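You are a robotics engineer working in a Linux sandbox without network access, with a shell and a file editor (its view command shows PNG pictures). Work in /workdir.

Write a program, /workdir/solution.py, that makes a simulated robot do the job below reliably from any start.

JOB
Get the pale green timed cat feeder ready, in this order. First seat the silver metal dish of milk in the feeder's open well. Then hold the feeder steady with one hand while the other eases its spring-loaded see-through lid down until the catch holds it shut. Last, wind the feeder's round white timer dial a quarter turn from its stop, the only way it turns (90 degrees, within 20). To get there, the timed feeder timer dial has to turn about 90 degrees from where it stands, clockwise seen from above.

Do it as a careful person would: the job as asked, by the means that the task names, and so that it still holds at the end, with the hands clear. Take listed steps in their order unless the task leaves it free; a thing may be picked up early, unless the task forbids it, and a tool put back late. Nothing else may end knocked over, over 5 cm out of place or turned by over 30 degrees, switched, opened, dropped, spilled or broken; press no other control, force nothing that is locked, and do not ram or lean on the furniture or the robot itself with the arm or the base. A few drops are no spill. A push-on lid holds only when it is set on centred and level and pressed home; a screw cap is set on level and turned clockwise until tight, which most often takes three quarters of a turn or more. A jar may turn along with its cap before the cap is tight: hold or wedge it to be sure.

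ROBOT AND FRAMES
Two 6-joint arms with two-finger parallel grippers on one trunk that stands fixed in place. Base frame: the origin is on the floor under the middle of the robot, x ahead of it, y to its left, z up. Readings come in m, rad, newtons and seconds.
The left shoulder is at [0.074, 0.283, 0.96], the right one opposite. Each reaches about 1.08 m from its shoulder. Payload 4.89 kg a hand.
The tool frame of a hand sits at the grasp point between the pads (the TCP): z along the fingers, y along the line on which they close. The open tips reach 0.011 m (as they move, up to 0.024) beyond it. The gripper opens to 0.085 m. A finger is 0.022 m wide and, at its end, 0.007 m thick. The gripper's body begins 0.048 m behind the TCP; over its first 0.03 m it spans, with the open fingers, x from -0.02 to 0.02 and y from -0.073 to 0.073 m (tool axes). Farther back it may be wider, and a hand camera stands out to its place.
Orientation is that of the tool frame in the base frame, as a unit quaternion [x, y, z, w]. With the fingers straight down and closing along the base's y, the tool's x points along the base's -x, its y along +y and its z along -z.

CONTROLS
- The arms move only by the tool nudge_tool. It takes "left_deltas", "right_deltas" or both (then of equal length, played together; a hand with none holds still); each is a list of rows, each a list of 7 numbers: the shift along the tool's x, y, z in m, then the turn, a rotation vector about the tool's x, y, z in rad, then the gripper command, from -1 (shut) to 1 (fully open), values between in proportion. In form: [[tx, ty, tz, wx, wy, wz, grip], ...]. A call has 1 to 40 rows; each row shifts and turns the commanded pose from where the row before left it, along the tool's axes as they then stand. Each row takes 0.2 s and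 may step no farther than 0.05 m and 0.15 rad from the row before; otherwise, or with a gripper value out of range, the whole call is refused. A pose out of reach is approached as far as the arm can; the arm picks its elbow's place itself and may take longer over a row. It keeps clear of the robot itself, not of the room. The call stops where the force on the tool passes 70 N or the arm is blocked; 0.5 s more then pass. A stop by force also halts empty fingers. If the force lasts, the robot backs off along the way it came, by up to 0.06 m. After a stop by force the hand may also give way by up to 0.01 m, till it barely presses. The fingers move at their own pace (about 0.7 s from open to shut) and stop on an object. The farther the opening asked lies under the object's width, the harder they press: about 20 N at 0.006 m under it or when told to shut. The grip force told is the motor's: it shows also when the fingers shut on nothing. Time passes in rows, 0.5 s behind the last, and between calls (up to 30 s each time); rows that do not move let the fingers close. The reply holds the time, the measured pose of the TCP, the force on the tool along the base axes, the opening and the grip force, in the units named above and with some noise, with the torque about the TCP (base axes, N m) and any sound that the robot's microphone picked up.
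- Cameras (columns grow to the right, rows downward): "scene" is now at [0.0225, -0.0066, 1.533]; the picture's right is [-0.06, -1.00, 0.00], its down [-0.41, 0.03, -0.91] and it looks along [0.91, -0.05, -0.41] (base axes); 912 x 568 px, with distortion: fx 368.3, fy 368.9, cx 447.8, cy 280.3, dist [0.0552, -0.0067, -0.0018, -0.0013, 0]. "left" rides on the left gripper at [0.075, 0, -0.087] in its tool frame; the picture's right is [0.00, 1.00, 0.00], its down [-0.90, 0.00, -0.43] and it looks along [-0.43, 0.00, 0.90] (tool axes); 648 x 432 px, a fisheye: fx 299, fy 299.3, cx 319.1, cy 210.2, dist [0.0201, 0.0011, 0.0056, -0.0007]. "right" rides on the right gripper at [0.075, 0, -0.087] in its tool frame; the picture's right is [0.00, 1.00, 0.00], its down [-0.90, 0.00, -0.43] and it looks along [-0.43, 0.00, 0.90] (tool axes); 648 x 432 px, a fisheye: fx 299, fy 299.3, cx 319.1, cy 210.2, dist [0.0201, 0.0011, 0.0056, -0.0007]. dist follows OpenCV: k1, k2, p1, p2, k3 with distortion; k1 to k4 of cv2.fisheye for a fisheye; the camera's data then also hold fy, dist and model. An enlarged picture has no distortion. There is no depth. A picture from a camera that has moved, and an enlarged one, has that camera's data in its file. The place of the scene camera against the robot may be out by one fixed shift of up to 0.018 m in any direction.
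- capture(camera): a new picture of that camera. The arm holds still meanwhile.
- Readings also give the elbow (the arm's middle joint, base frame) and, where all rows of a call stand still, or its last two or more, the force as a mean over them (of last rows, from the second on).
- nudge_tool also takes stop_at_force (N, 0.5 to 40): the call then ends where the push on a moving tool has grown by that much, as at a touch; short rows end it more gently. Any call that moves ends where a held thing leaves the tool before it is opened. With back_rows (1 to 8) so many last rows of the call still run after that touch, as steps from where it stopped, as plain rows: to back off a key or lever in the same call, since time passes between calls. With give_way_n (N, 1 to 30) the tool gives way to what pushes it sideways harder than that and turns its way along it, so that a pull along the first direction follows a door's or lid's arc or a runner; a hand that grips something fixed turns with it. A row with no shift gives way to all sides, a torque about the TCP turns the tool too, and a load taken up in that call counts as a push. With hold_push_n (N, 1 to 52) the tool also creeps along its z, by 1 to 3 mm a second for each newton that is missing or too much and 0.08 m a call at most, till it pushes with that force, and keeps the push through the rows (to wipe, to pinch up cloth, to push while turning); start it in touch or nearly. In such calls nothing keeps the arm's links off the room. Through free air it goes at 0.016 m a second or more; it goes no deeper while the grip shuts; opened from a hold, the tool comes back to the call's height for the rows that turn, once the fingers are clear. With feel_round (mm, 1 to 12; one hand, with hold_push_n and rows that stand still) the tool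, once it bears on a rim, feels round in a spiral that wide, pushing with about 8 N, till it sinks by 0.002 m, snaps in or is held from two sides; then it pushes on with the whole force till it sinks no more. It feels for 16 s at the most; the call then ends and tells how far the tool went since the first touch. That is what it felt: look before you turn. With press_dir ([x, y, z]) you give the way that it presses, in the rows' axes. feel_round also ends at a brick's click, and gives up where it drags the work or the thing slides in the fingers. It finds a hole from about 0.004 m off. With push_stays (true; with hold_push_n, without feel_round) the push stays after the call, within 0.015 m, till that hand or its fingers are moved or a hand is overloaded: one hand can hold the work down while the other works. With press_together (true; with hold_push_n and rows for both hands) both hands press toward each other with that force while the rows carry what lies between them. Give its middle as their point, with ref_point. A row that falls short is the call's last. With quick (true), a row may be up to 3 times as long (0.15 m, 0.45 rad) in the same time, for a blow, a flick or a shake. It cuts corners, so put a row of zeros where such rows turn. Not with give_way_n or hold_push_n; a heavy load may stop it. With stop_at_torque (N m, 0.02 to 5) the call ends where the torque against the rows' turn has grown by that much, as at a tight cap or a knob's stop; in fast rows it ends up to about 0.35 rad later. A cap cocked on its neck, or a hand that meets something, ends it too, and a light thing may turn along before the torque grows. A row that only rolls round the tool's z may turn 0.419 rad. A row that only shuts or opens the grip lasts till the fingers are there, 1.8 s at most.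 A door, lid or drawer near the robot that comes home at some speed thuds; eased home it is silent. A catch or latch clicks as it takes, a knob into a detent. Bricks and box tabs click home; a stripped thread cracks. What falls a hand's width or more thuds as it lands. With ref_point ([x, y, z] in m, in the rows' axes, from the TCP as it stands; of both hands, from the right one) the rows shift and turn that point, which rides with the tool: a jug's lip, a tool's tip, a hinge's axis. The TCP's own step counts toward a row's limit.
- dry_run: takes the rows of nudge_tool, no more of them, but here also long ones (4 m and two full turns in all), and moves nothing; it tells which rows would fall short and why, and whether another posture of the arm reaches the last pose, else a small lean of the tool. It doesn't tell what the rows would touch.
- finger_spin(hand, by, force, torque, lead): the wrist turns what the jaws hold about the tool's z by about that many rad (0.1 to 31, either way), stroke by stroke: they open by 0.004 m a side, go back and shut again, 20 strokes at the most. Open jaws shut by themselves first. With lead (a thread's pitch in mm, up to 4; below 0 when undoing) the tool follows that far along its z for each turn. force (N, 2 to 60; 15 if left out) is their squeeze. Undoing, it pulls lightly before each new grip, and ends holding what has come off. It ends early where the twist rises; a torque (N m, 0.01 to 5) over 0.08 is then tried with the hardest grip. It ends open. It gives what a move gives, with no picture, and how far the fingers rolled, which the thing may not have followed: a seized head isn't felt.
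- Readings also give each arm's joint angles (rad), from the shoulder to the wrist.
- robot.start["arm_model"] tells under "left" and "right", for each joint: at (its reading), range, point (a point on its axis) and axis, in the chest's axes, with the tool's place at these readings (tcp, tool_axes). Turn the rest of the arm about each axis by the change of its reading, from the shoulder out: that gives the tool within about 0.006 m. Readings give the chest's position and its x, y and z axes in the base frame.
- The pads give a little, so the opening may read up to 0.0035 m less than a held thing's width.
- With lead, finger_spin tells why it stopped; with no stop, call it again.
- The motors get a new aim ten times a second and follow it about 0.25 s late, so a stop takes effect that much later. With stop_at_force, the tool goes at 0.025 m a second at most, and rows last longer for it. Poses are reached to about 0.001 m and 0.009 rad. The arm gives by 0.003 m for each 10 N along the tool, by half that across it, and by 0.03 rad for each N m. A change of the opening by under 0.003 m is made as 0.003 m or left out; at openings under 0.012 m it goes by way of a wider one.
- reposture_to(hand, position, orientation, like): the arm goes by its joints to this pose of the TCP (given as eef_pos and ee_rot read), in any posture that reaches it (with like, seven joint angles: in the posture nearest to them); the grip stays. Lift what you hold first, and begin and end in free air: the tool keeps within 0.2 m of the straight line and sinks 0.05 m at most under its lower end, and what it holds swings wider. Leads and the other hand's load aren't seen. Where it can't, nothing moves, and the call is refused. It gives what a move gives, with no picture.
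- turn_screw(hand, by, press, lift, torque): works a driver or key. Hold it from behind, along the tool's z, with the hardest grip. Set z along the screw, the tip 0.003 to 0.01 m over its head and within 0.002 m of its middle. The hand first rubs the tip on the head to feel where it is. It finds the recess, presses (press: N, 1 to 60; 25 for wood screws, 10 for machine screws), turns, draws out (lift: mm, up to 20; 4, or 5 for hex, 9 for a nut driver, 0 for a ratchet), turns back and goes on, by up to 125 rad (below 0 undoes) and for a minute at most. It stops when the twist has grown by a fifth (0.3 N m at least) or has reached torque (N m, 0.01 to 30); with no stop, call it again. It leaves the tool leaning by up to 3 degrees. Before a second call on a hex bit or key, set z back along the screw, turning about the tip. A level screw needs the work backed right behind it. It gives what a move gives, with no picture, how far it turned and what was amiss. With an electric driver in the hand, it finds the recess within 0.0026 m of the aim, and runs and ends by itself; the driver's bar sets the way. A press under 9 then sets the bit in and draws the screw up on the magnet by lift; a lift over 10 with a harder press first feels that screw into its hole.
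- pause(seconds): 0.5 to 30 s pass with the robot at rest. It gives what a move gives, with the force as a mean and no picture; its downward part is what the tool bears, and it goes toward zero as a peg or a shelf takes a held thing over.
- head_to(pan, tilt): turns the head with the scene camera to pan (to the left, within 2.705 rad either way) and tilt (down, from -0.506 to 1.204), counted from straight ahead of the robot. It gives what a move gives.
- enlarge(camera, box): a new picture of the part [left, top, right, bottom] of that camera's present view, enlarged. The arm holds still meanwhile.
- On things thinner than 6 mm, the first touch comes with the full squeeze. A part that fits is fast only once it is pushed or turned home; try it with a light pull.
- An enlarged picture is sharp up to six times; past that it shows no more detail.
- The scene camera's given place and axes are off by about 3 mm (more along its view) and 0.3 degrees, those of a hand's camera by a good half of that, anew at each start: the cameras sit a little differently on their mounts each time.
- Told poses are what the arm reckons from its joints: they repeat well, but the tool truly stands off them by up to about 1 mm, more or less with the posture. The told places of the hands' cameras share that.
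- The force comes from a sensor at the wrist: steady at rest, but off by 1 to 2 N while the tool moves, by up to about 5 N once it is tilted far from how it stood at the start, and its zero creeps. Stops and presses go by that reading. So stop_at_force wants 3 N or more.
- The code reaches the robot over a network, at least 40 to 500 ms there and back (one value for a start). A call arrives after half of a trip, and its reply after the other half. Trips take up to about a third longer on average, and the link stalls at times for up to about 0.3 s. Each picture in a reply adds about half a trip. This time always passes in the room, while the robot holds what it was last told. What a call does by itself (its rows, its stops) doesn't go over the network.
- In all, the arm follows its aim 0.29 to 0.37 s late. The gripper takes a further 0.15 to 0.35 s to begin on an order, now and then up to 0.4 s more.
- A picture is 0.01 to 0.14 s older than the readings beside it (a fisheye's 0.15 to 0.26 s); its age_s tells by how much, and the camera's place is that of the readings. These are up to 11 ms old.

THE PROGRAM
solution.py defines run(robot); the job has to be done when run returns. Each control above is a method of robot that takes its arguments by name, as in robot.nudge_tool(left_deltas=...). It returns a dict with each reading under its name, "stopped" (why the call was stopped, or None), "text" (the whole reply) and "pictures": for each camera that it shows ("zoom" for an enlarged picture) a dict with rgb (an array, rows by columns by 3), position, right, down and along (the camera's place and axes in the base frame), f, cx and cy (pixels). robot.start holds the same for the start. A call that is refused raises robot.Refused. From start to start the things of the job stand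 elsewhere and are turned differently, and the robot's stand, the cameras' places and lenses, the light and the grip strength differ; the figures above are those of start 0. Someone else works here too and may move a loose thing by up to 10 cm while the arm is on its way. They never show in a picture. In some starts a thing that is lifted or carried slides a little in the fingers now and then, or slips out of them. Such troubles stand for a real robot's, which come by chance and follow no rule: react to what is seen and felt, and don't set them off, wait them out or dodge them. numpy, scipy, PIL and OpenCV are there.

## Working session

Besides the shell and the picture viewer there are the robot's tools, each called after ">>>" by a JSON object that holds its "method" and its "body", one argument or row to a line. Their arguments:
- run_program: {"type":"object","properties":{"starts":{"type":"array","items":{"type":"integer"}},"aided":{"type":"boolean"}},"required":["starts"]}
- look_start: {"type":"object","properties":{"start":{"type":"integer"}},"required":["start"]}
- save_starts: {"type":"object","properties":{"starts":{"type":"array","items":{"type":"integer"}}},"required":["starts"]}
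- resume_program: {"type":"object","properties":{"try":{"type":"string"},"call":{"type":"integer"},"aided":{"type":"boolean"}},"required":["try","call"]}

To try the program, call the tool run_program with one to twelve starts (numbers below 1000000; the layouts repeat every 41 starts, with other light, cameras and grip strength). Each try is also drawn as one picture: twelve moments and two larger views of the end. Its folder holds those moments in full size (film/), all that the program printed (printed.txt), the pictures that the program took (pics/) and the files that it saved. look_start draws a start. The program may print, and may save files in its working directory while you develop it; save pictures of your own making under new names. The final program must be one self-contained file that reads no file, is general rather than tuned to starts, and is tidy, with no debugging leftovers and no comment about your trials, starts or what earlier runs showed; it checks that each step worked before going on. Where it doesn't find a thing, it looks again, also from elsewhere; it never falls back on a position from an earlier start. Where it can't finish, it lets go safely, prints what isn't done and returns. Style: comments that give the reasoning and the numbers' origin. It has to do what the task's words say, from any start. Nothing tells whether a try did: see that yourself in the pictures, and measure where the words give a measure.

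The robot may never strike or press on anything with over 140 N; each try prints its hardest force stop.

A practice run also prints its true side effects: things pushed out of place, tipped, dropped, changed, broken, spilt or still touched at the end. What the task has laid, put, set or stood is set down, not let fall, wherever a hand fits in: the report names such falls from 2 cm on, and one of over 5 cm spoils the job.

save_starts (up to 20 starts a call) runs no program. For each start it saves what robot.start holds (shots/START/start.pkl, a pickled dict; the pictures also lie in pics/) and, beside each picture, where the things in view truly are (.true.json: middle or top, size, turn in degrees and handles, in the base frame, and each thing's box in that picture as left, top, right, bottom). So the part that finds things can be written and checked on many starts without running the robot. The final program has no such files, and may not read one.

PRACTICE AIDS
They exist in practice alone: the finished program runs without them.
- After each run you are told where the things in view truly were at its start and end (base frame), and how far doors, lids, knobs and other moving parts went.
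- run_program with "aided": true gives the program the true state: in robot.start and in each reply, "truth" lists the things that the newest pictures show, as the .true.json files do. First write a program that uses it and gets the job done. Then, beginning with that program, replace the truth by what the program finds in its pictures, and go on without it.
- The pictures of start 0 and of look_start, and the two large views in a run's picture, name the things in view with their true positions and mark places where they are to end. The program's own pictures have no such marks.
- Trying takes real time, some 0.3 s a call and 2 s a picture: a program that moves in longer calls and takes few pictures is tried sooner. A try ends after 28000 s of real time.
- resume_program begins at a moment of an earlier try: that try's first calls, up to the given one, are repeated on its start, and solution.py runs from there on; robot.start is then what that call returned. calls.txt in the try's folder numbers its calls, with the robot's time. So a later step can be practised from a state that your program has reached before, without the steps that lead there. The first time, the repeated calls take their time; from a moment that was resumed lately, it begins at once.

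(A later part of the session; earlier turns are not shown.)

```bash
cd /workdir && ls -la . src && cat src/a_model.py
```

```text
.:
total 19276
drwxr-xr-x  7 agent agent    4096 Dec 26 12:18 .
drwxr-xr-x 22 root  root     4096 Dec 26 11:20 ..
-rw-r--r--  1 agent agent    1124 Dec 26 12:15 corner_test.py
-rw-r--r--  1 agent agent    1782 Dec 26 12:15 corners.pkl
-rw-r--r--  1 agent agent    2063 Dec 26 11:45 dev.py
-rw-r--r--  1 agent agent    1818 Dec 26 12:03 lib0.py
-rw-r--r--  1 agent agent 3170639 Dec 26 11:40 m0.png
-rw-r--r--  1 agent agent 3138851 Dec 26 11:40 m1.png
-rw-r--r--  1 agent agent 3309091 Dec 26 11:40 m2.png
-rw-r--r--  1 agent agent 3291946 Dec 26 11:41 m3.png
-rw-r--r--  1 agent agent     497 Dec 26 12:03 mont.py
-rw-r--r--  1 agent agent    1488 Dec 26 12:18 offl.py
drwxr-xr-x  2 agent agent    4096 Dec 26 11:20 pics
drwxr-xr-x  7 agent agent    4096 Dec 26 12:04 runs
drwxr-xr-x 42 agent agent    4096 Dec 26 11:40 shots
-rw-r--r--  1 agent agent    3850 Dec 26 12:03 solution.py
drwxr-xr-x  2 agent agent    4096 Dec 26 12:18 src
drwxr-xr-x  3 agent agent    4096 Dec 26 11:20 start0
-rw-r--r--  1 agent agent     785 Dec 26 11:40 tab.py
-rw-r--r--  1 agent agent 2061866 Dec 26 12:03 v.png
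-rw-r--r--  1 agent agent 2793454 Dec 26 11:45 v0.png
-rw-r--r--  1 agent agent 1897259 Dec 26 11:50 v1.png

src:
total 40
drwxr-xr-x 2 agent agent  4096 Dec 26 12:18 .
drwxr-xr-x 7 agent agent  4096 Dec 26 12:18 ..
-rw-r--r-- 1 agent agent 13175 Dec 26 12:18 a_model.py
-rw-r--r-- 1 agent agent 12801 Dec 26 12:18 b_plan.py
"""Get the timed cat feeder ready: seat the dish, shut the lid, wind the dial.

The feeder stands at any turn near the end of the arms' reach, so no fixed
choice of hand or tool direction serves. The program finds the things in its
pictures, searches for hand poses that a model of the arms can reach without
touching anything, and checks each step by touch, sound or sight.
Lengths are in m and angles in rad.
"""
from collections import namedtuple

import cv2
import numpy as np
from scipy.spatial.transform import Rotation

UP = np.array([0.0, 0.0, 1.0])
HANDS = ("left", "right")
OTHER = {"left": "right", "right": "left"}
rad = np.radians

# Sizes of the things, measured in enlarged pictures. The feeder's frame lies
# under its middle at floor height: x to the right and y to the hinge, as seen
# from its controls.
COUNTER_Z = 0.800
SCALE_Z = 0.818
DECK_Z = 0.861                                   # top of the feeder's body
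BODY_X, BODY_FRONT, BODY_BACK = 0.083, -0.123, 0.118
WELL = np.array([0.0, 0.040, 0.811])             # middle of the well's floor
WELL_X, WELL_Y = 0.075, 0.070                    # half of its inner size
KEY = np.array([0.050, -0.080, 0.866])           # top of the orange catch key
KEY_X, KEY_Y = 0.012, 0.009
DIAL = np.array([-0.035, -0.083, 0.8755])        # middle of the knob's head
DIAL_R, DIAL_TOP = 0.014, 0.879
HINGE = np.array([0.0, 0.121, 0.865])
LID_LENGTH, LID_HALF_THICK, LID_TAB = 0.158, 0.0025, 0.012
LID_OPEN = rad(105)
DISH_R, DISH_FOOT_R, DISH_HEIGHT = 0.0632, 0.051, 0.040
DISH_WALL = rad(17.5)                            # outward lean of its wall

JAW_MAX = 0.085
DISH_JAW = 0.030       # open round the dish's wall: 13 mm to spare on each side
RELEASE_JAW = 0.013    # all that the well's corner leaves room for
DIAL_JAW = 0.046       # 9 mm to spare on each side of the knob
DISH_BITE = 0.023      # deeper, and the finger's knuckle lands on the feeder


class GiveUp(Exception):
    """The job can't be carried on."""


# ------------------------------------------------------------------ geometry

def vec(x, y, z):
    return np.stack(np.broadcast_arrays(x, y, z), -1).astype(float)


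def unit(v):
    return v / (np.linalg.norm(v, axis=-1, keepdims=True) + 1e-12)


def dot(a, b):
    return (a * b).sum(-1)


def turn(axis, angle):
    """Rotation matrices about the x, y or z axis (0, 1, 2), for any array of angles."""
    angle = np.asarray(angle, float)
    i, j = (axis + 1) % 3, (axis + 2) % 3
    m = np.zeros(angle.shape + (3, 3))
    m[..., axis, axis] = 1
    m[..., i, i] = m[..., j, j] = np.cos(angle)
    m[..., j, i] = np.sin(angle)
    m[..., i, j] = -np.sin(angle)
    return m


def pointing(bearing, tilt, roll=0.0):
    """A tool tilted from straight down toward a bearing; with no roll its camera trails."""
    return turn(2, bearing) @ turn(1, np.pi - np.asarray(tilt)) @ turn(2, roll)


def wrap(angle):
    return (angle + np.pi) % (2 * np.pi) - np.pi


def ring(radius, count):
    a = np.arange(count) * 2 * np.pi / count
    return radius * vec(np.cos(a), np.sin(a), 0)


def placed(feeder, points):
    """Feeder-frame points in the base frame, for a feeder pose (x, y, turn)."""
    return np.asarray(points) @ turn(2, feeder[2]).T + [feeder[0], feeder[1], 0]


def local(feeder, points):
    """The reverse of placed."""
    return (np.asarray(points) - [feeder[0], feeder[1], 0]) @ turn(2, feeder[2])


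# A box whose edges along its own z are rounded; fully rounded it is a cylinder.
Solid = namedtuple("Solid", "centre axes half rounding")


def box(low, high, feeder=(0, 0, 0), rounding=0.0):
    low, high = np.array(low, float), np.array(high, float)
    return Solid(placed(feeder, (low + high) / 2), turn(2, feeder[2]), (high - low) / 2, rounding)


def post(centre, radius, top, feeder=(0, 0, 0)):
    x, y = centre[:2]
    return box((x - radius, y - radius, 0), (x + radius, y + radius, top), feeder, radius)


def distance(points, solids):
    """Signed distance from each point to the nearest of the solids."""
    flat = np.ascontiguousarray(points.reshape(-1, 3).T, np.float32)
    nearest = np.full(flat.shape[1], 9, np.float32)
    for s in solids:
        axes = s.axes.T.astype(np.float32)
        reach = np.float32(s.half - [s.rounding, s.rounding, 0])[:, None]
        x, y, z = np.abs(axes @ flat - np.float32(s.centre @ s.axes)[:, None]) - reach
        side = corner_distance(x, y) - np.float32(s.rounding)
        np.minimum(nearest, corner_distance(side, z), out=nearest)
    return nearest.reshape(points.shape[:-1])


def corner_distance(a, b):
    outside = np.sqrt(np.maximum(a, 0) ** 2 + np.maximum(b, 0) ** 2)
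    return outside + np.minimum(np.maximum(a, b), 0)


def room_solids(corner):
    """What stands round the work, from the front left corner of the counter."""
    at = (corner[0], corner[1], 0)
    return [box((0.45, -2, 0), (1, 2, 2), at),               # wall
            box((0.28, -2, 1.31), (1, -0.2, 2), at),         # shelf and its brackets
            box((0.03, 0.135, 0), (1, 1, 0.89), at),         # cat tree
            post((0.265, 0.355), 0.2, 1.0, at),              # basket on it
            post((0.387, -0.36), 0.04, 0.94, at),            # kibble jar
            post((0.33, -0.59), 0.065, 0.945, at),           # jug
            box((0, -1.5, 0), (1, 0, COUNTER_Z), at)]


def on_counter(corner, points):
    """How far the points lie inside the counter's front and left edges."""
    return np.minimum(points[..., 0] - corner[0], corner[1] - points[..., 1])


def body_solid(feeder):
    return box((-BODY_X, BODY_FRONT, 0), (BODY_X, BODY_BACK, DECK_Z), feeder)


def wall_solids(feeder):
    """The feeder's body with its well left hollow."""
    front, back = WELL[1] - WELL_Y, WELL[1] + WELL_Y
    return [box((-BODY_X, BODY_FRONT, 0), (BODY_X, front, DECK_Z), feeder),
            box((-BODY_X, back, 0), (BODY_X, BODY_BACK, DECK_Z), feeder),
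            box((-BODY_X, front, 0), (-WELL_X, back, DECK_Z), feeder),
            box((WELL_X, front, 0), (BODY_X, back, DECK_Z), feeder)]


def key_solid(feeder):
    return box(KEY - [KEY_X, KEY_Y, 0.01], KEY + [KEY_X, KEY_Y, 0], feeder)


def dial_solid(feeder):
    return post(DIAL, DIAL_R, DIAL_TOP, feeder)


def lid_point(across, radius, angle):
    """A point in the lid's plane, in the feeder's frame."""
    return HINGE + vec(across, -radius * np.cos(angle), radius * np.sin(angle))


def lid_solid(feeder, angle):
    return Solid(placed(feeder, lid_point(LID_TAB / 2, LID_LENGTH / 2, angle)),
                 turn(2, feeder[2]) @ turn(0, -angle),
                 np.array([BODY_X + LID_TAB / 2, LID_LENGTH / 2, LID_HALF_THICK]), 0.0)


def lid_sweep(feeder):
    """The cylinder in which the lid swings."""
    return Solid(placed(feeder, HINGE + [LID_TAB / 2, 0, 0]), turn(2, feeder[2]) @ turn(1, np.pi / 2),
                 np.array([LID_LENGTH, LID_LENGTH, BODY_X + LID_TAB / 2]), LID_LENGTH)


def feeder_solids(feeder, lid_angle):
    return [body_solid(feeder), key_solid(feeder), dial_solid(feeder), lid_solid(feeder, lid_angle)]


# ---------------------------------------------------------------- the robot

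def tip_reach(jaw):
    """How far the fingertips stand beyond the TCP; they swing on links of 57 mm."""
    return np.sqrt(0.0572 ** 2 - (jaw / 2 - 0.0052) ** 2) - 0.033


# Which of the balls that stand for an arm are its fingers, and its camera.
TIPS, FINGERS, BEHIND_FINGERS, CAMERA = slice(0, 8), slice(0, 16), slice(16, None), 36


def hand_balls(jaw):
    """Balls (x, y, z, radius) that fill the gripper, in its tool frame."""
    h, tip = jaw / 2, tip_reach(jaw)
    elbow_y, elbow_z = 0.057 + h / 4, -0.067 - 0.3 * h
    fourfold = [(0.007, h + 0.0035, tip - 0.004, 0.004),          # pad
                (0.0045, h + 0.0065, tip - 0.0135, 0.0065),
                (0.0045, h + 0.0065, tip - 0.024, 0.0065),
                (0.0045, h + 0.0065, tip - 0.034, 0.0065),
                (0.009, h + 0.008, tip - 0.045, 0.007),           # knuckles
                (0.008, h + 0.0255, tip - 0.049, 0.0065),
                (0.009, h / 2 + 0.011, -0.042, 0.011),            # links
                (0.007, (h + 0.0255 + elbow_y) / 2, (tip - 0.049 + elbow_z) / 2, 0.01),
                (0.007, elbow_y, elbow_z, 0.01)]
    balls = [(i * x, j * y, z, r) for x, y, z, r in fourfold for i in (1, -1) for j in (1, -1)]
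    balls += [(0.083, 0, -0.104, 0.023), (-0.043, 0, -0.104, 0.022),   # camera, box opposite
              (0, 0.022, -0.076, 0.022), (0, -0.022, -0.076, 0.022)]   # palm
    balls += [(0, 0, z, 0.04) for z in (-0.125, -0.16, -0.2, -0.24, -0.275)]
    return np.array(balls)


# joints: heading, shoulder, elbow, pitch of the wrist link, wrist bend, roll.
# spare: what is left of the reach. balls, radii: the arm's bulk.
Posture = namedtuple("Posture", "joints spare balls radii")


class Arm:
    """One arm with its elbow up and its wrist link ahead, as it stands at the start."""

    # Link lengths and sideways offsets, as robot.start["arm_model"] gives them.
    UPPER, FORE, LINK, HAND = 0.425, 0.392, 0.100, 0.242
    UPPER_IN, FORE_IN, WRIST_IN = 0.138, 0.007, 0.134
    ROLL_LIMIT = 3.054

    def __init__(self, hand, start):
        self.side = 1 if hand == "left" else -1
        self.base = np.add(start["chest position"], start["arm_model"][hand]["point"][0])

    def bearing(self, point):
        return np.arctan2(point[1] - self.base[1], point[0] - self.base[0])

    def solve(self, position, axes):
        """Joints and spare reach for arrays of tool poses."""
        z = axes[..., 2]
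        wrist = position - self.HAND * z - self.base
        out = np.maximum(np.hypot(wrist[..., 0], wrist[..., 1]), self.WRIST_IN)
        heading = np.arctan2(wrist[..., 1], wrist[..., 0]) + self.side * np.arcsin(self.WRIST_IN / out)
        ahead, left = vec(np.cos(heading), np.sin(heading), 0), vec(-np.sin(heading), np.cos(heading), 0)
        link = unit(np.cross(z, left))
        end = wrist - self.LINK * link
        far, high = dot(end, ahead), end[..., 2]
        span = np.hypot(far, high)
        a, b = self.UPPER, self.FORE
        elbow = np.arccos(np.clip((span ** 2 - a * a - b * b) / (2 * a * b), -1, 1))
        shoulder = np.arctan2(far, high) - np.arctan2(b * np.sin(elbow), a + b * np.cos(elbow))
        pitch = np.arctan2(-link[..., 2], dot(link, ahead))
        bend = np.arccos(np.clip(dot(z, left), -1, 1))
        roll = np.arctan2(dot(axes[..., 1], link), -dot(axes[..., 0], link))
        return np.stack([heading, shoulder, elbow, pitch, bend, roll], -1), a + b - span

    def links(self, joints):
        heading, shoulder, elbow, pitch = np.moveaxis(joints, -1, 0)[:4]
        ahead, left = vec(np.cos(heading), np.sin(heading), 0), vec(-np.sin(heading), np.cos(heading), 0)

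        def from_upright(angle):
            return ahead * np.sin(angle)[..., None] + UP * np.cos(angle)[..., None]

        return left, from_upright(shoulder), from_upright(shoulder + elbow), from_upright(pitch + np.pi / 2)

    def pose(self, joints):
        """The tool's position and axes for arrays of joints."""
        left, upper, fore, link = self.links(joints)
        bend, roll = joints[..., 4, None], joints[..., 5, None]
        z = np.sin(bend) * np.cross(left, link) + np.cos(bend) * left
        x = -link * np.cos(roll) - np.cross(z, link) * np.sin(roll)
        position = (self.base + self.UPPER * upper + self.FORE * fore - self.side * self.WRIST_IN * left
                    + self.LINK * link + self.HAND * z)
        return position, np.stack([x, np.cross(z, x), z], -1)

    def posture(self, position, axes, jaw):
        joints, spare = self.solve(position, axes)
        left, upper, fore, link = self.links(joints)
        inward = -self.side * left
        hand = hand_balls(jaw)
        # Rows: how far along the upper arm, forearm, inward and wrist link; then the radius.
        limbs = np.array(
            [(u, 0, self.UPPER_IN, 0, 0.055) for u in (0.25, 0.34, self.UPPER)]
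            + [(self.UPPER, 0, i, 0, 0.058) for i in (0.02, 0.08)]
            + [(self.UPPER, f, self.FORE_IN, 0, 0.042) for f in np.linspace(0.09, self.FORE, 7)]
            + [(self.UPPER, self.FORE, i, 0, 0.042) for i in (-0.012, 0.05, 0.095)]
            + [(self.UPPER, self.FORE, self.WRIST_IN, k, 0.042) for k in (-0.02, 0.02, 0.06)])
        balls = np.concatenate([position[..., None, :] + hand[:, :3] @ np.swapaxes(axes, -1, -2),
                                self.base + limbs[:, :4] @ np.stack([upper, fore, inward, link], -2)], -2)
        return Posture(joints, spare, balls, np.r_[hand[:, 3], limbs[:, 4]])


def gaps(posture, solids):
    """The clearance of each of an arm's balls."""
    return distance(posture.balls, solids) - posture.radii


def gap_between(one, other):
    """The least clearance between two arms."""
    a, b = np.float32(one.balls), np.float32(other.balls)
    square = a @ np.swapaxes(-2 * b, -1, -2)
    square += dot(a, a)[..., :, None]
    square += dot(b, b)[..., None, :]
    apart = np.sqrt(np.maximum(square, 0, out=square), out=square)
    apart -= np.float32(one.radii[:, None] + other.radii)
    return apart.min((-1, -2))
```

```bash
cd /workdir && cat src/b_plan.py && cat offl.py && cat dev.py && cat lib0.py && cat corner_test.py && cat solution.py
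```

```text
# ------------------------------------------------------------------ planning
# A plan is judged by its margins: each is 0 at a limit and 1 where there is
# room enough. All functions here take a whole batch of candidates at once.

Plan = namedtuple("Plan", "cost worst values")


def search(judge, low, high, rng, first=600, size=120, rounds=14):
    """Cross-entropy search in a box; judge gives (list of margins, further cost)."""
    low, high = np.array(low, float), np.array(high, float)

    def rate(shares):
        margins, extra = judge(low + shares * (high - low))
        margins = np.stack([np.reshape(m, (len(shares), -1)).min(1) for m in margins], 1)
        # Comfort is traded freely; a margin near its limit weighs much more.
        cost = np.maximum(1 - margins, 0) ** 2 + 10 * np.maximum(0.3 - margins, 0)
        return np.column_stack([cost.sum(1) + extra, margins.min(1), shares])

    pool = rate(rng.random((first, len(low))))
    for _ in range(rounds):
        pool = pool[np.argsort(pool[:, 0])[:size // 5]]
        elite = pool[:, 2:]
        # Children of the best few, spread as the elite is: several basins can live on.
        parents = elite[rng.integers(len(elite) // 2, size=size)]
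        steps = elite[rng.integers(len(elite), size=size)] - elite[rng.integers(len(elite), size=size)]
        children = parents + steps * rng.random((size, 1)) + rng.normal(0, 0.01, parents.shape)
        pool = np.vstack([pool, rate(np.clip(children, 0, 1))])
    best = pool[pool[:, 0].argmin()]
    return Plan(best[0], best[1], low + best[2:] * (high - low))


def best_plan(searches, attempts=3, good=0.5):
    """The best (choice, plan) of a dict of searches, searching again while it is tight."""
    found = []
    for _ in range(attempts):
        found += [(choice, run_search()) for choice, run_search in searches.items()]
        choice, plan = min(found, key=lambda f: (f[1].worst < 0, f[1].cost))
        if plan.worst > good:
            break
    return (choice, plan) if plan.worst >= 0 else (None, None)


def reach_margins(posture):
    """Margins of a run of poses against the arm's reach and joint limits."""
    bend, roll = posture.joints[..., 4], posture.joints[..., 5]
    # The roll can't pass through its half turn; a jump in it shows such a pass.
    jump = np.abs(np.diff(roll, axis=-1, prepend=roll[..., :1]))
    return [(posture.spare - 0.003) / 0.015,
            (1.2 - np.abs(bend - np.pi / 2)) / 0.2,          # well off the wrist's singular bends
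            np.minimum((Arm.ROLL_LIMIT - 0.05 - np.abs(roll)) / 0.2, (2.5 - jump) / 2)]


def room_margin(posture, corner):
    """The fingers may come close to the counter; the rest stays above the bowl and scale too."""
    gap = gaps(posture, room_solids(corner))
    gap[..., FINGERS] += 0.015
    return (gap - 0.012) / 0.02


def dish_grip(foot, azimuth, lean, side):
    """The tool pose that pinches the wall of a level dish, whose foot is at foot.

    The pads lie flat on the sloping wall at that azimuth, so the dish stays level.
    lean swings the hand about the line between the pads; side puts the camera to
    the one or the other side.
    """
    upright = turn(2, azimuth) @ turn(1, np.pi + DISH_WALL) @ turn(2, side * np.pi / 2)
    axes = upright @ turn(1, lean)
    rim = foot + (DISH_R - 0.001) * vec(np.cos(azimuth), np.sin(azimuth), 0) + DISH_HEIGHT * UP
    bite = rim + (DISH_BITE - 0.01) * upright[..., 2]
    return bite - (tip_reach(0) - 0.01) * axes[..., 2], axes


def seat_of(feeder, azimuth):
    """Where the dish's foot goes: 3 mm off the well's middle, to leave the outer finger room."""
    return placed(feeder, WELL) - 0.003 * vec(np.cos(azimuth), np.sin(azimuth), 0)


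HOVER_Z = DECK_Z + 0.022    # the dish's foot clears the feeder even if it slides in the fingers
BACK_OFF = 0.07             # how far a hand stands back along its fingers before and after a grip


def carry_height(feeder, points, start_z):
    """The foot's height: low, so that a slip is harmless, and rising at 45 degrees to the feeder."""
    flat = points * [1, 1, 0] + UP * COUNTER_Z
    ramps = [top - np.maximum(distance(flat, [solid]) - DISH_R - 0.015, 0)
             for solid, top in ((body_solid(feeder), HOVER_Z), (dial_solid(feeder), DIAL_TOP + 0.018))]
    return np.maximum(np.maximum(*ramps), max(start_z, SCALE_Z) + 0.022)


def carry_path(values, dish, feeder, count):
    """Places of the dish's foot and azimuths of the grip from the pick to above the well."""
    pick, put, _, bulge_x, bulge_y, bulge_turn, skew = np.moveaxis(values, -1, 0)[..., None]
    t = np.linspace(0, 1, count)
    bulge = np.sin(np.pi * t ** np.exp(skew))
    feet = dish + t[:, None] * (seat_of(feeder, put) - dish) + bulge[..., None] * vec(bulge_x, bulge_y, 0)
    feet[..., 2] = carry_height(feeder, feet, dish[2])
    return feet, pick + t * (put - pick) + bulge * bulge_turn


def plan_dish(arm, side, dish, feeder, corner, rng):
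    """Search the grip's azimuth at the pick and in the well, its lean and the way between."""
    lid = lid_solid(feeder, LID_OPEN)
    solids = feeder_solids(feeder, LID_OPEN)
    outline = np.vstack([ring(DISH_R, 16) + UP * DISH_HEIGHT, ring(DISH_FOOT_R, 8)])

    def judge(values):
        pick, put, lean = values[:, :1], values[:, 1:2], values[:, 2:3]
        back = np.array([0, BACK_OFF / 2, BACK_OFF])[:, None]
        p, axes = dish_grip(dish, pick, lean, side)
        taking = arm.posture(p - back * axes[..., 2], np.repeat(axes, 3, 1), DISH_JAW)
        p, axes = dish_grip(seat_of(feeder, put), put, lean, side)
        leaving = arm.posture(p - back * axes[..., 2], np.repeat(axes, 3, 1), RELEASE_JAW)
        feet, azimuths = carry_path(values, dish, feeder, 12)
        carrying = arm.posture(*dish_grip(feet, azimuths, lean, side), 0.004)
        load = feet[:, :, None] + outline
        runs = (taking, carrying, leaving)
        margins = list(np.min([[m.min(1) for m in reach_margins(run)] for run in runs], 0))
        margins += [np.concatenate([room_margin(run, corner) for run in runs], 1),
                    (gaps(taking, solids) - 0.004) / 0.012,
                    (gaps(carrying, solids) - 0.005) / 0.015,
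                    (gaps(leaving, solids[1:]) - 0.003) / 0.012,
                    (gaps(leaving, wall_solids(feeder))[..., FINGERS] - 0.0005) / 0.006,
                    (gaps(leaving, wall_solids(feeder))[..., BEHIND_FINGERS] + 0.006) / 0.007,
                    (distance(load, [lid] + room_solids(corner)[:-1]) - 0.006) / 0.014]
        length = np.linalg.norm(np.diff(feet, axis=1), axis=-1).sum(1)
        swing = np.abs(np.diff(azimuths, axis=1)).sum(1)
        overhang = np.maximum(0.04 - on_counter(corner, feet).min(1), 0)
        return margins, 2 * length + 0.15 * swing + 1.5 * lean[:, 0] ** 2 + 10 * overhang

    home = arm.bearing(dish) + np.pi, arm.bearing(feeder) + np.pi
    return search(judge, [home[0] - 2.4, home[1] - 2.4, -0.7, -0.25, -0.1, -1, -0.7],
                  [home[0] + 2.4, home[1] + 2.4, 0.7, 0.25, 0.1, 1, 0.7], rng, rounds=18)


NOSE = 0.016          # the shut fingertips act as a ball this far beyond the TCP,
NOSE_R = 0.009        # of about this radius
HOLD_RISE = 0.04      # the holding hand comes straight down from this high


def nose_pose(point, axes):
    return point - NOSE * axes[..., 2], axes


def hold_pose(values, feeder):
    """The pose of the hand whose shut fingertips rest on the feeder's deck."""
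    x, y, bearing, tilt, roll = np.moveaxis(values, -1, 0)[:5]
    return nose_pose(placed(feeder, vec(x, y, DECK_Z + NOSE_R)), pointing(bearing, tilt, roll))


def lid_path(values, feeder, shares):
    """Poses of the hand whose fingertips go round the hinge from behind the lid to its top."""
    values = values[..., None]
    start, end = values[..., 6:11, :], values[..., 6:11, :] + values[..., 11:16, :]
    across, radius, bearing, tilt, roll = np.moveaxis(start + shares * (end - start), -2, 0)
    angle = values[..., 5, :] * (1 - shares) + shares * (NOSE_R + LID_HALF_THICK) / radius
    return nose_pose(placed(feeder, lid_point(across, radius, angle)), pointing(bearing, tilt, roll))


def lid_angles(posture, feeder):
    """For each of an arm's balls, the angle at which it would stop the opening lid."""
    x, y, z = np.moveaxis(local(feeder, posture.balls) - HINGE, -1, 0)
    radius = np.hypot(y, z)
    beyond = np.hypot(np.maximum(np.abs(x) - BODY_X, 0), np.maximum(radius - LID_LENGTH, 0))
    bulk = np.sqrt(np.maximum(posture.radii ** 2 - beyond ** 2, 0))
    angle = np.arctan2(z, -y) % (2 * np.pi) - (bulk + LID_HALF_THICK) / radius
    return np.where(bulk > 0, angle, np.pi)


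def plan_lid(holder, pusher, feeder, corner, rng):
    """Search where one hand presses on the deck, and the other hand's way with the lid."""
    solids = feeder_solids(feeder, LID_OPEN)
    shares = np.linspace(0, 1, 8)

    def judge(values):
        p, axes = hold_pose(values[:, None], feeder)
        hold = holder.posture(p + [[0, 0, 0], [0, 0, HOLD_RISE]], np.repeat(axes, 2, 1), 0)
        held = hold._replace(balls=hold.balls[:, :1])
        p, axes = lid_path(values, feeder, shares)
        nose = local(feeder, p + NOSE * axes[..., 2]) - HINGE
        way = np.concatenate([p[:, :1] - BACK_OFF * axes[:, :1, :, 2], p, p[:, -1:] + HOLD_RISE * UP], 1)
        push = pusher.posture(way, axes[:, np.r_[0, :len(shares), -1]], 0)
        entry, end = push._replace(balls=push.balls[:, :2]), push._replace(balls=push.balls[:, -2])
        stops = lid_angles(push._replace(balls=push.balls[:, 1:-1]), feeder)
        radius = np.hypot(nose[..., 1], nose[..., 2])
        # How far the lid runs ahead of the fingertips. Much lead means that its edge
        # rides up the hand at a flat angle, where it can wedge.
        lead = (np.arctan2(nose[..., 2], -nose[..., 1]) - stops.min(-1))[:, :-1] * radius[:, :-1]
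        inside = np.minimum(LID_LENGTH - radius, BODY_X - np.abs(nose[..., 0]))
        margins = reach_margins(hold) + reach_margins(push) + [
            room_margin(hold, corner), room_margin(push, corner),
            (gaps(hold, solids[1:3]) - 0.006) / 0.008,                     # off the key and the dial
            (gaps(hold, [lid_sweep(feeder)]) - 0.004) / 0.008,
            (gaps(held, solids[:1])[..., BEHIND_FINGERS] - 0.002) / 0.008,
            (on_counter(corner, hold.balls[:, 0, 0]) + 0.02) / 0.04,       # no press on an overhang
            (gaps(entry, solids) - 0.003) / 0.006,
            (gaps(end, feeder_solids(feeder, 0))[..., BEHIND_FINGERS] - 0.002) / 0.008,
            (gaps(push, solids[1:3]) - 0.006) / 0.008,
            (inside - 0.007) / 0.008, (radius - 0.05) / 0.05, (0.06 - lead) / 0.035,
            (gap_between(push._replace(balls=push.balls[:, 1::2]), held) - 0.012) / 0.025,
            (gap_between(end, hold._replace(balls=hold.balls[:, 0])) - 0.012) / 0.025]
        return margins, 0.2 * values[:, 3] ** 2 + 0.1 * (values[:, 13:] ** 2).sum(1)

    hold_way, push_way = holder.bearing(feeder), pusher.bearing(feeder)
    ranges = [(-0.07, 0.07), (-0.112, -0.05), (hold_way - 1.5, hold_way + 1.5), (0, 1.2), (-np.pi, np.pi),
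              (rad(110), rad(140)),
              (-0.075, 0.075), (0.07, 0.15), (push_way - 1.3, push_way + 1.3), (0, 1.3), (-np.pi, np.pi),
              (-0.08, 0.08), (-0.05, 0.05), (-0.7, 0.7), (-0.6, 0.6), (-1, 1)]
    return search(judge, *np.transpose(ranges), rng, size=100, rounds=45)


def dial_path(values, feeder, angles):
    """Poses of a hand that holds the knob's head and has turned it clockwise by these angles."""
    bearing, tilt = values[..., :1], values[..., 1:2]
    axes = pointing(bearing - angles, tilt)
    # The pads meet the head 8 mm from their tips; tilted, their corners need a little more height.
    rise = np.maximum(DECK_Z + 0.003 + 0.008 * np.cos(tilt) + 0.01 * np.sin(tilt) - DIAL[2], 0)
    head = placed(feeder, DIAL) + rise[..., None] * UP
    return head - (tip_reach(2 * DIAL_R) - 0.008) * axes[..., 2], axes


DIAL_RISE = 0.05


def plan_dial(arm, feeder, corner, stroke, rng):
    """Search the bearing and tilt from which one stroke turns the dial that far."""
    solids = feeder_solids(feeder, 0)

    def judge(values):
        p, axes = dial_path(values, feeder, np.linspace(0, stroke, 7))
        way = np.concatenate([p[:, :1] + DIAL_RISE * UP, p, p[:, -1:] + DIAL_RISE * UP], 1)
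        run = arm.posture(way, axes[:, np.r_[0, :7, -1]], DIAL_JAW)
        margins = reach_margins(run) + [room_margin(run, corner),
                                        (gaps(run, solids)[..., BEHIND_FINGERS] - 0.003) / 0.01]
        return margins, values[:, 1] ** 2

    way = arm.bearing(feeder) + stroke / 2
    return search(judge, [way - 1.5, 0], [way + 1.5, 1.0], rng, first=300, size=60, rounds=8)
import sys,time,pickle
exec(open('/workdir/src/a_model.py').read()+open('/workdir/src/b_plan.py').read())
import dev
def layout(s):
    T=dev.truth(s); st=dev.start(s); f=T['timed feeder']; d=T['feeder dish']['centre']
    c=np.array(pickle.load(open('/workdir/corners.pkl','rb'))[s])+[-0.014,0.006]
    return {h:Arm(h,st) for h in HANDS},np.array([*f['centre'][:2],rad(f['yaw'])]),np.array([d[0],d[1],SCALE_Z]),c,st
np.set_printoptions(precision=2,suppress=True,linewidth=200)
if __name__=='__main__':
  what=sys.argv[1]
  for s in (map(int,sys.argv[2:]) if len(sys.argv)>2 else range(40)):
    arms,F,D,C,st=layout(s); rng=np.random.default_rng(0); t=time.time()
    if what=='ik':
        for h in HANDS:
            p=np.array(st[h+'_eef_pos']);R=Rotation.from_quat(st[h+'_ee_rot']).as_matrix()
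            q,sp=arms[h].solve(p,R); print(q,st[h+'_joint angles'])
            R=pointing(0.3,0.5,1.0); q,sp=arms[h].solve(p,R); p2,R2=arms[h].pose(q); print(np.abs(p2-p).max(),np.abs(R2-R).max())
    if what=='dial':
        r={h:plan_dial(arms[h],F,C,rad(104),rng) for h in HANDS}
    if what=='dish':
        r={(h,k):plan_dish(arms[h],k,D,F,C,rng) for h in HANDS for k in (1,-1)}
    if what=='lid':
        r={h:plan_lid(arms[h],arms[OTHER[h]],F,C,rng) for h in HANDS}
    if what!='ik':
        b=min(r,key=lambda k:r[k].cost)
        print(s,round(np.degrees(F[2])),' '.join(f'{v.cost:.1f}/{v.worst:.2f}' for v in r.values()),'|',b,r[b].values,f'{time.time()-t:.1f}s',flush=True)
import numpy as np, json, pickle, cv2
from PIL import Image
def project(cam,P):
    P=np.asarray(P,float); d=P-np.asarray(cam['position'])
    x,y,z=d@np.asarray(cam['right']),d@np.asarray(cam['down']),d@np.asarray(cam['along'])
    m=cam.get('model'); fy=cam.get('fy',cam['f'])
    if m=='fisheye':
        r=np.hypot(x,y)+1e-12; t=np.arctan2(r,z); k=cam['dist']
        s=t*(1+k[0]*t**2+k[1]*t**4+k[2]*t**6+k[3]*t**8)/r; a,b=x*s,y*s
    else:
        z=np.maximum(z,1e-3); a,b=x/z,y/z
        if m=='radial':
            k1,k2,p1,p2,k3=cam['dist']; r2=np.minimum(a*a+b*b,4); g=1+k1*r2+k2*r2**2+k3*r2**3
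            a,b=a*g+2*p1*a*b+p2*(r2+2*a*a),b*g+p1*(r2+2*b*b)+2*p2*a*b
    return np.stack([cam['cx']+cam['f']*a,cam['cy']+fy*b],-1)
def ray(cam,uv):
    uv=np.asarray(uv,float).reshape(-1,1,2); K=np.array([[cam['f'],0,cam['cx']],[0,cam.get('fy',cam['f']),cam['cy']],[0,0,1]])
    m=cam.get('model')
    if m=='fisheye': n=cv2.fisheye.undistortPoints(uv,K,np.array(cam['dist'],float))
    else: n=cv2.undistortPoints(uv,K,np.array(cam['dist'],float) if m else None)
    n=n.reshape(-1,2); d=n[:,:1]*np.array(cam['right'])+n[:,1:]*np.array(cam['down'])+np.array(cam['along'])
    return d/np.linalg.norm(d,axis=1)[:,None]
def onz(cam,uv,z):
    d=ray(cam,uv); p=np.array(cam['position']); return p+d*((z-p[2])/d[:,2])[:,None]
def load(path):
    c=json.load(open(path+'.json')); c['rgb']=np.array(Image.open(path+'.png').convert('RGB')); return c
def start(s): return pickle.load(open(f'/workdir/shots/{s}/start.pkl','rb'))
def truth(s):
    T={}
    for c in ('scene','left','right'):
        try: d=json.load(open(f'/workdir/shots/{s}/pics/000_{c}.true.json'))
        except: continue
        for t in d['things']: T.setdefault(t['name'],t)
    return T
def ortho(cam,z,x0,x1,y0,y1,res):
    xs=x1-res*np.arange(round((x1-x0)/res)); ys=y1-res*np.arange(round((y1-y0)/res))
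    X,Y=np.meshgrid(xs,ys,indexing='ij'); uv=project(cam,np.stack([X,Y,np.full_like(X,z)],-1)).astype(np.float32)
    return cv2.remap(cam['rgb'],uv[...,0],uv[...,1],cv2.INTER_LINEAR)
import numpy as np, pickle
from scipy.spatial.transform import Rotation as Rot
UP=np.array([0,0,1.])
def down(yaw):
    c,s=np.cos(yaw),np.sin(yaw)
    return np.array([[-c,-s,0],[-s,c,0],[0,0,-1.]])
def rv(*a): return Rot.from_rotvec(np.radians(a)).as_matrix()
class A:
    def __init__(s,robot):
        s.r=robot; s.last=robot.start
    def pose(s,h): return np.array(s.last[h+'_eef_pos']),Rot.from_quat(s.last[h+'_ee_rot']).as_matrix()
    def go(s,h,p,R,g=1,step=0.04,tail=0,**k):
        p0,R0=s.pose(h); p=np.array(p)
        w=Rot.from_matrix(R0.T@R).as_rotvec()
        n=int(max(1,np.ceil(np.linalg.norm(p-p0)/step),np.ceil(np.linalg.norm(w)/(step*3.3))))
        rows=[];Rc=R0
        for i in range(n):
            rows.append([*(Rc.T@(p-p0)/n),*(w/n),g]); Rc=Rc@Rot.from_rotvec(w/n).as_matrix()
        rows+=[[0]*6+[g]]*tail
        s.last=s.r.nudge_tool(**{h+'_deltas':[[float(x) for x in r] for r in rows]},**k)
        s.show(h)
    def show(s,h):
        L=s.last
        std=('stopped','text','time_s','truth','pictures','chest position','chest axes','head pan, tilt')
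        ex={k:v for k,v in L.items() if k not in std and not k.startswith(('left_','right_')) and 'joints allow' not in k}
        print(L['time_s'],h,L['stopped'],L[h+'_eef_pos'],'w',L[h+'_grip_width'],L[h+'_grip_force'],'F',L[h+'_wrist_force'],L[h+'_wrist_torque'],ex)
    def look(s,*names):
        r=s.r.capture(camera='scene')
        for t in r['truth']:
            if t['name'] in names: print('   ',{k:v for k,v in t.items() if k in('name','centre','yaw','tilt','now')})
def grasp(c,az,al=17.5,depth=0.018):
    e=np.array([np.cos(az),np.sin(az),0]); al=np.radians(al)
    z=-(UP*np.cos(al)+e*np.sin(al)); y=e*np.cos(al)-UP*np.sin(al); R=np.stack([np.cross(y,z),y,z],1)
    return np.array(c)+0.0622*e+z*(depth-0.024),R
from dev import *
def sample(c,P):
    uv=project(c,P).astype(np.float32)
    return cv2.remap(np.log(c['rgb'].astype(np.float32)+8),uv[...,0],uv[...,1],cv2.INTER_LINEAR,borderMode=cv2.BORDER_REPLICATE)
def step(v,n):
    k=np.r_[np.ones(n),-np.ones(n)]/n
    r=np.convolve(v,k,'valid'); i=r.argmax(); return i+n-0.5,r[i]
res={}
for s in range(40):
    c=start(s)['pictures']['scene']; T=truth(s); f=T['timed feeder']['centre']
    xs=np.arange(0.45,0.9,0.003); ys=np.arange(f[1]-0.45,f[1]-0.1,0.01)
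    X,Y=np.meshgrid(xs,ys,indexing='ij'); L=sample(c,np.stack([X,Y,0*X+0.775],-1))
    i,a=step(np.median(L[...,0]-L[...,2],1),6); fx=0.45+0.003*i
    ys=np.arange(f[1]-0.15,f[1]+0.35,0.003); zs=np.arange(0.62,0.73,0.01)
    Y,Z=np.meshgrid(ys,zs,indexing='ij'); L=sample(c,np.stack([0*Y+fx+0.02,Y,Z],-1))
    i,b=step(-np.median(L[...,2],1),8); ly=ys[0]+0.003*i
    res[s]=(fx,ly)
    print(s,round(fx,3),round(ly,3),round(a,2),round(b,2),'feeder rel',np.round([f[0]-fx,f[1]-ly],3),T['timed feeder']['tilt'],T.get('cat basket',{}).get('centre'),T.get('cat basket',{}).get('size'))
pickle.dump(res,open('corners.pkl','wb'))
import numpy as np, pickle
from scipy.spatial.transform import Rotation as Rot
UP=np.array([0,0,1.])
def down(yaw):
    c,s=np.cos(yaw),np.sin(yaw)
    return np.array([[-c,-s,0],[-s,c,0],[0,0,-1.]])
def rv(*a): return Rot.from_rotvec(np.radians(a)).as_matrix()
class A:
    def __init__(s,robot):
        s.r=robot; s.last=robot.start
    def pose(s,h): return np.array(s.last[h+'_eef_pos']),Rot.from_quat(s.last[h+'_ee_rot']).as_matrix()
    def go(s,h,p,R,g=1,step=0.04,tail=0,**k):
        p0,R0=s.pose(h); p=np.array(p)
        w=Rot.from_matrix(R0.T@R).as_rotvec()
        n=int(max(1,np.ceil(np.linalg.norm(p-p0)/step),np.ceil(np.linalg.norm(w)/(step*3.3))))
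        rows=[];Rc=R0
        for i in range(n):
            rows.append([*(Rc.T@(p-p0)/n),*(w/n),g]); Rc=Rc@Rot.from_rotvec(w/n).as_matrix()
        rows+=[[0]*6+[g]]*tail
        s.last=s.r.nudge_tool(**{h+'_deltas':[[float(x) for x in r] for r in rows]},**k)
        s.show(h)
    def show(s,h):
        L=s.last
        std=('stopped','text','time_s','truth','pictures','chest position','chest axes','head pan, tilt')
        ex={k:v for k,v in L.items() if k not in std and not k.startswith(('left_','right_')) and 'joints allow' not in k}
        print(L['time_s'],h,L['stopped'],L[h+'_eef_pos'],'w',L[h+'_grip_width'],L[h+'_grip_force'],'F',L[h+'_wrist_force'],L[h+'_wrist_torque'],ex)
    def look(s,*names):
        r=s.r.capture(camera='scene')
        for t in r['truth']:
            if t['name'] in names: print('   ',{k:v for k,v in t.items() if k in('name','centre','yaw','tilt','now')})
def grasp(c,az,al=17.5,depth=0.018):
    e=np.array([np.cos(az),np.sin(az),0]); al=np.radians(al)
    z=-(UP*np.cos(al)+e*np.sin(al)); y=e*np.cos(al)-UP*np.sin(al); R=np.stack([np.cross(y,z),y,z],1)
    return np.array(c)+0.0622*e+z*(depth-0.024),R

def run(robot):
    a=A(robot)
    a.go('right',[0.5,-0.35,1.15],down(0))
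    for dep in (0.018,0.026):
        c=[t for t in robot.capture(camera='scene')['truth'] if t['name']=='feeder dish'][0]['centre']
        p,R=grasp([c[0],c[1],.858],np.radians(125),depth=dep)
        a.go('left',p-0.06*R[:,2],R,-0.6)
        a.go('left',p,R,-0.6,step=0.01,tail=2)
        a.go('left',p,R,-1,tail=7); a.look('feeder dish')
        for h in (.004,.008,.012,.016,.016,.03,.03):
            a.go('left',p+[0,0,h],R,-1,step=0.004,tail=2); a.look('feeder dish')
        robot.capture(camera='left')
        a.go('left',p,R,-1,step=0.004,tail=2); a.look('feeder dish')
        a.go('left',p,R,-0.6,tail=4)
        a.go('left',p-0.06*R[:,2],R,-0.6)
    a.go('left',[0.7,0.15,1.1],down(0),-1)
    Rl=rv(0,0,-10)@rv(0,-38,0)@down(np.radians(10))
    def tipat(d,r=0.14): d=np.radians(d); return np.array([.997-r*np.cos(d),.27,.865+r*np.sin(d)])-0.02*Rl[:,2]
    a.go('left',tipat(105,0.2),Rl,-1)
    a.go('left',tipat(125,.16),Rl,-1,step=0.01)
    a.go('left',tipat(125),Rl,-1,step=0.01)
    for d in [115,105,95,85,95,85,75,65,70,65,60,55,50,55,50,45,40,35,30,35,30,25,20,15,10,12]:
        a.go('left',tipat(d),Rl,-1,step=0.004,tail=1); print(d,end=''); a.look('timed feeder lid')
    a.go('left',tipat(-2),Rl,-1,step=0.002,stop_at_force=10); a.look('timed feeder lid','timed feeder')
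    a.go('left',tipat(25),Rl,-1,step=0.01,tail=2); a.look('timed feeder lid','timed feeder')
    a.go('left',[0.75,0.3,1.05],down(0),0.1)
    d=np.array([.793,.253,.89])
    a.go('left',d+[0,0,.05],down(0.78),0.1)
    a.go('left',d,down(0.78),0.1,step=0.01)
    a.go('left',d,down(0.78),-1,tail=5)
    a.go('left',d,down(-0.95),-1,tail=1);a.look('timed feeder timer dial')
    a.go('left',d,down(-0.95),0.1,tail=1);a.look('timed feeder timer dial')
    a.go('left',d+[0,0,.08],down(-0.95),0.1);a.look('timed feeder timer dial')
    for k in range(14):
        print(robot.pause(seconds=2)['time_s'],end='');a.look('timed feeder timer dial','timed feeder lid')
```

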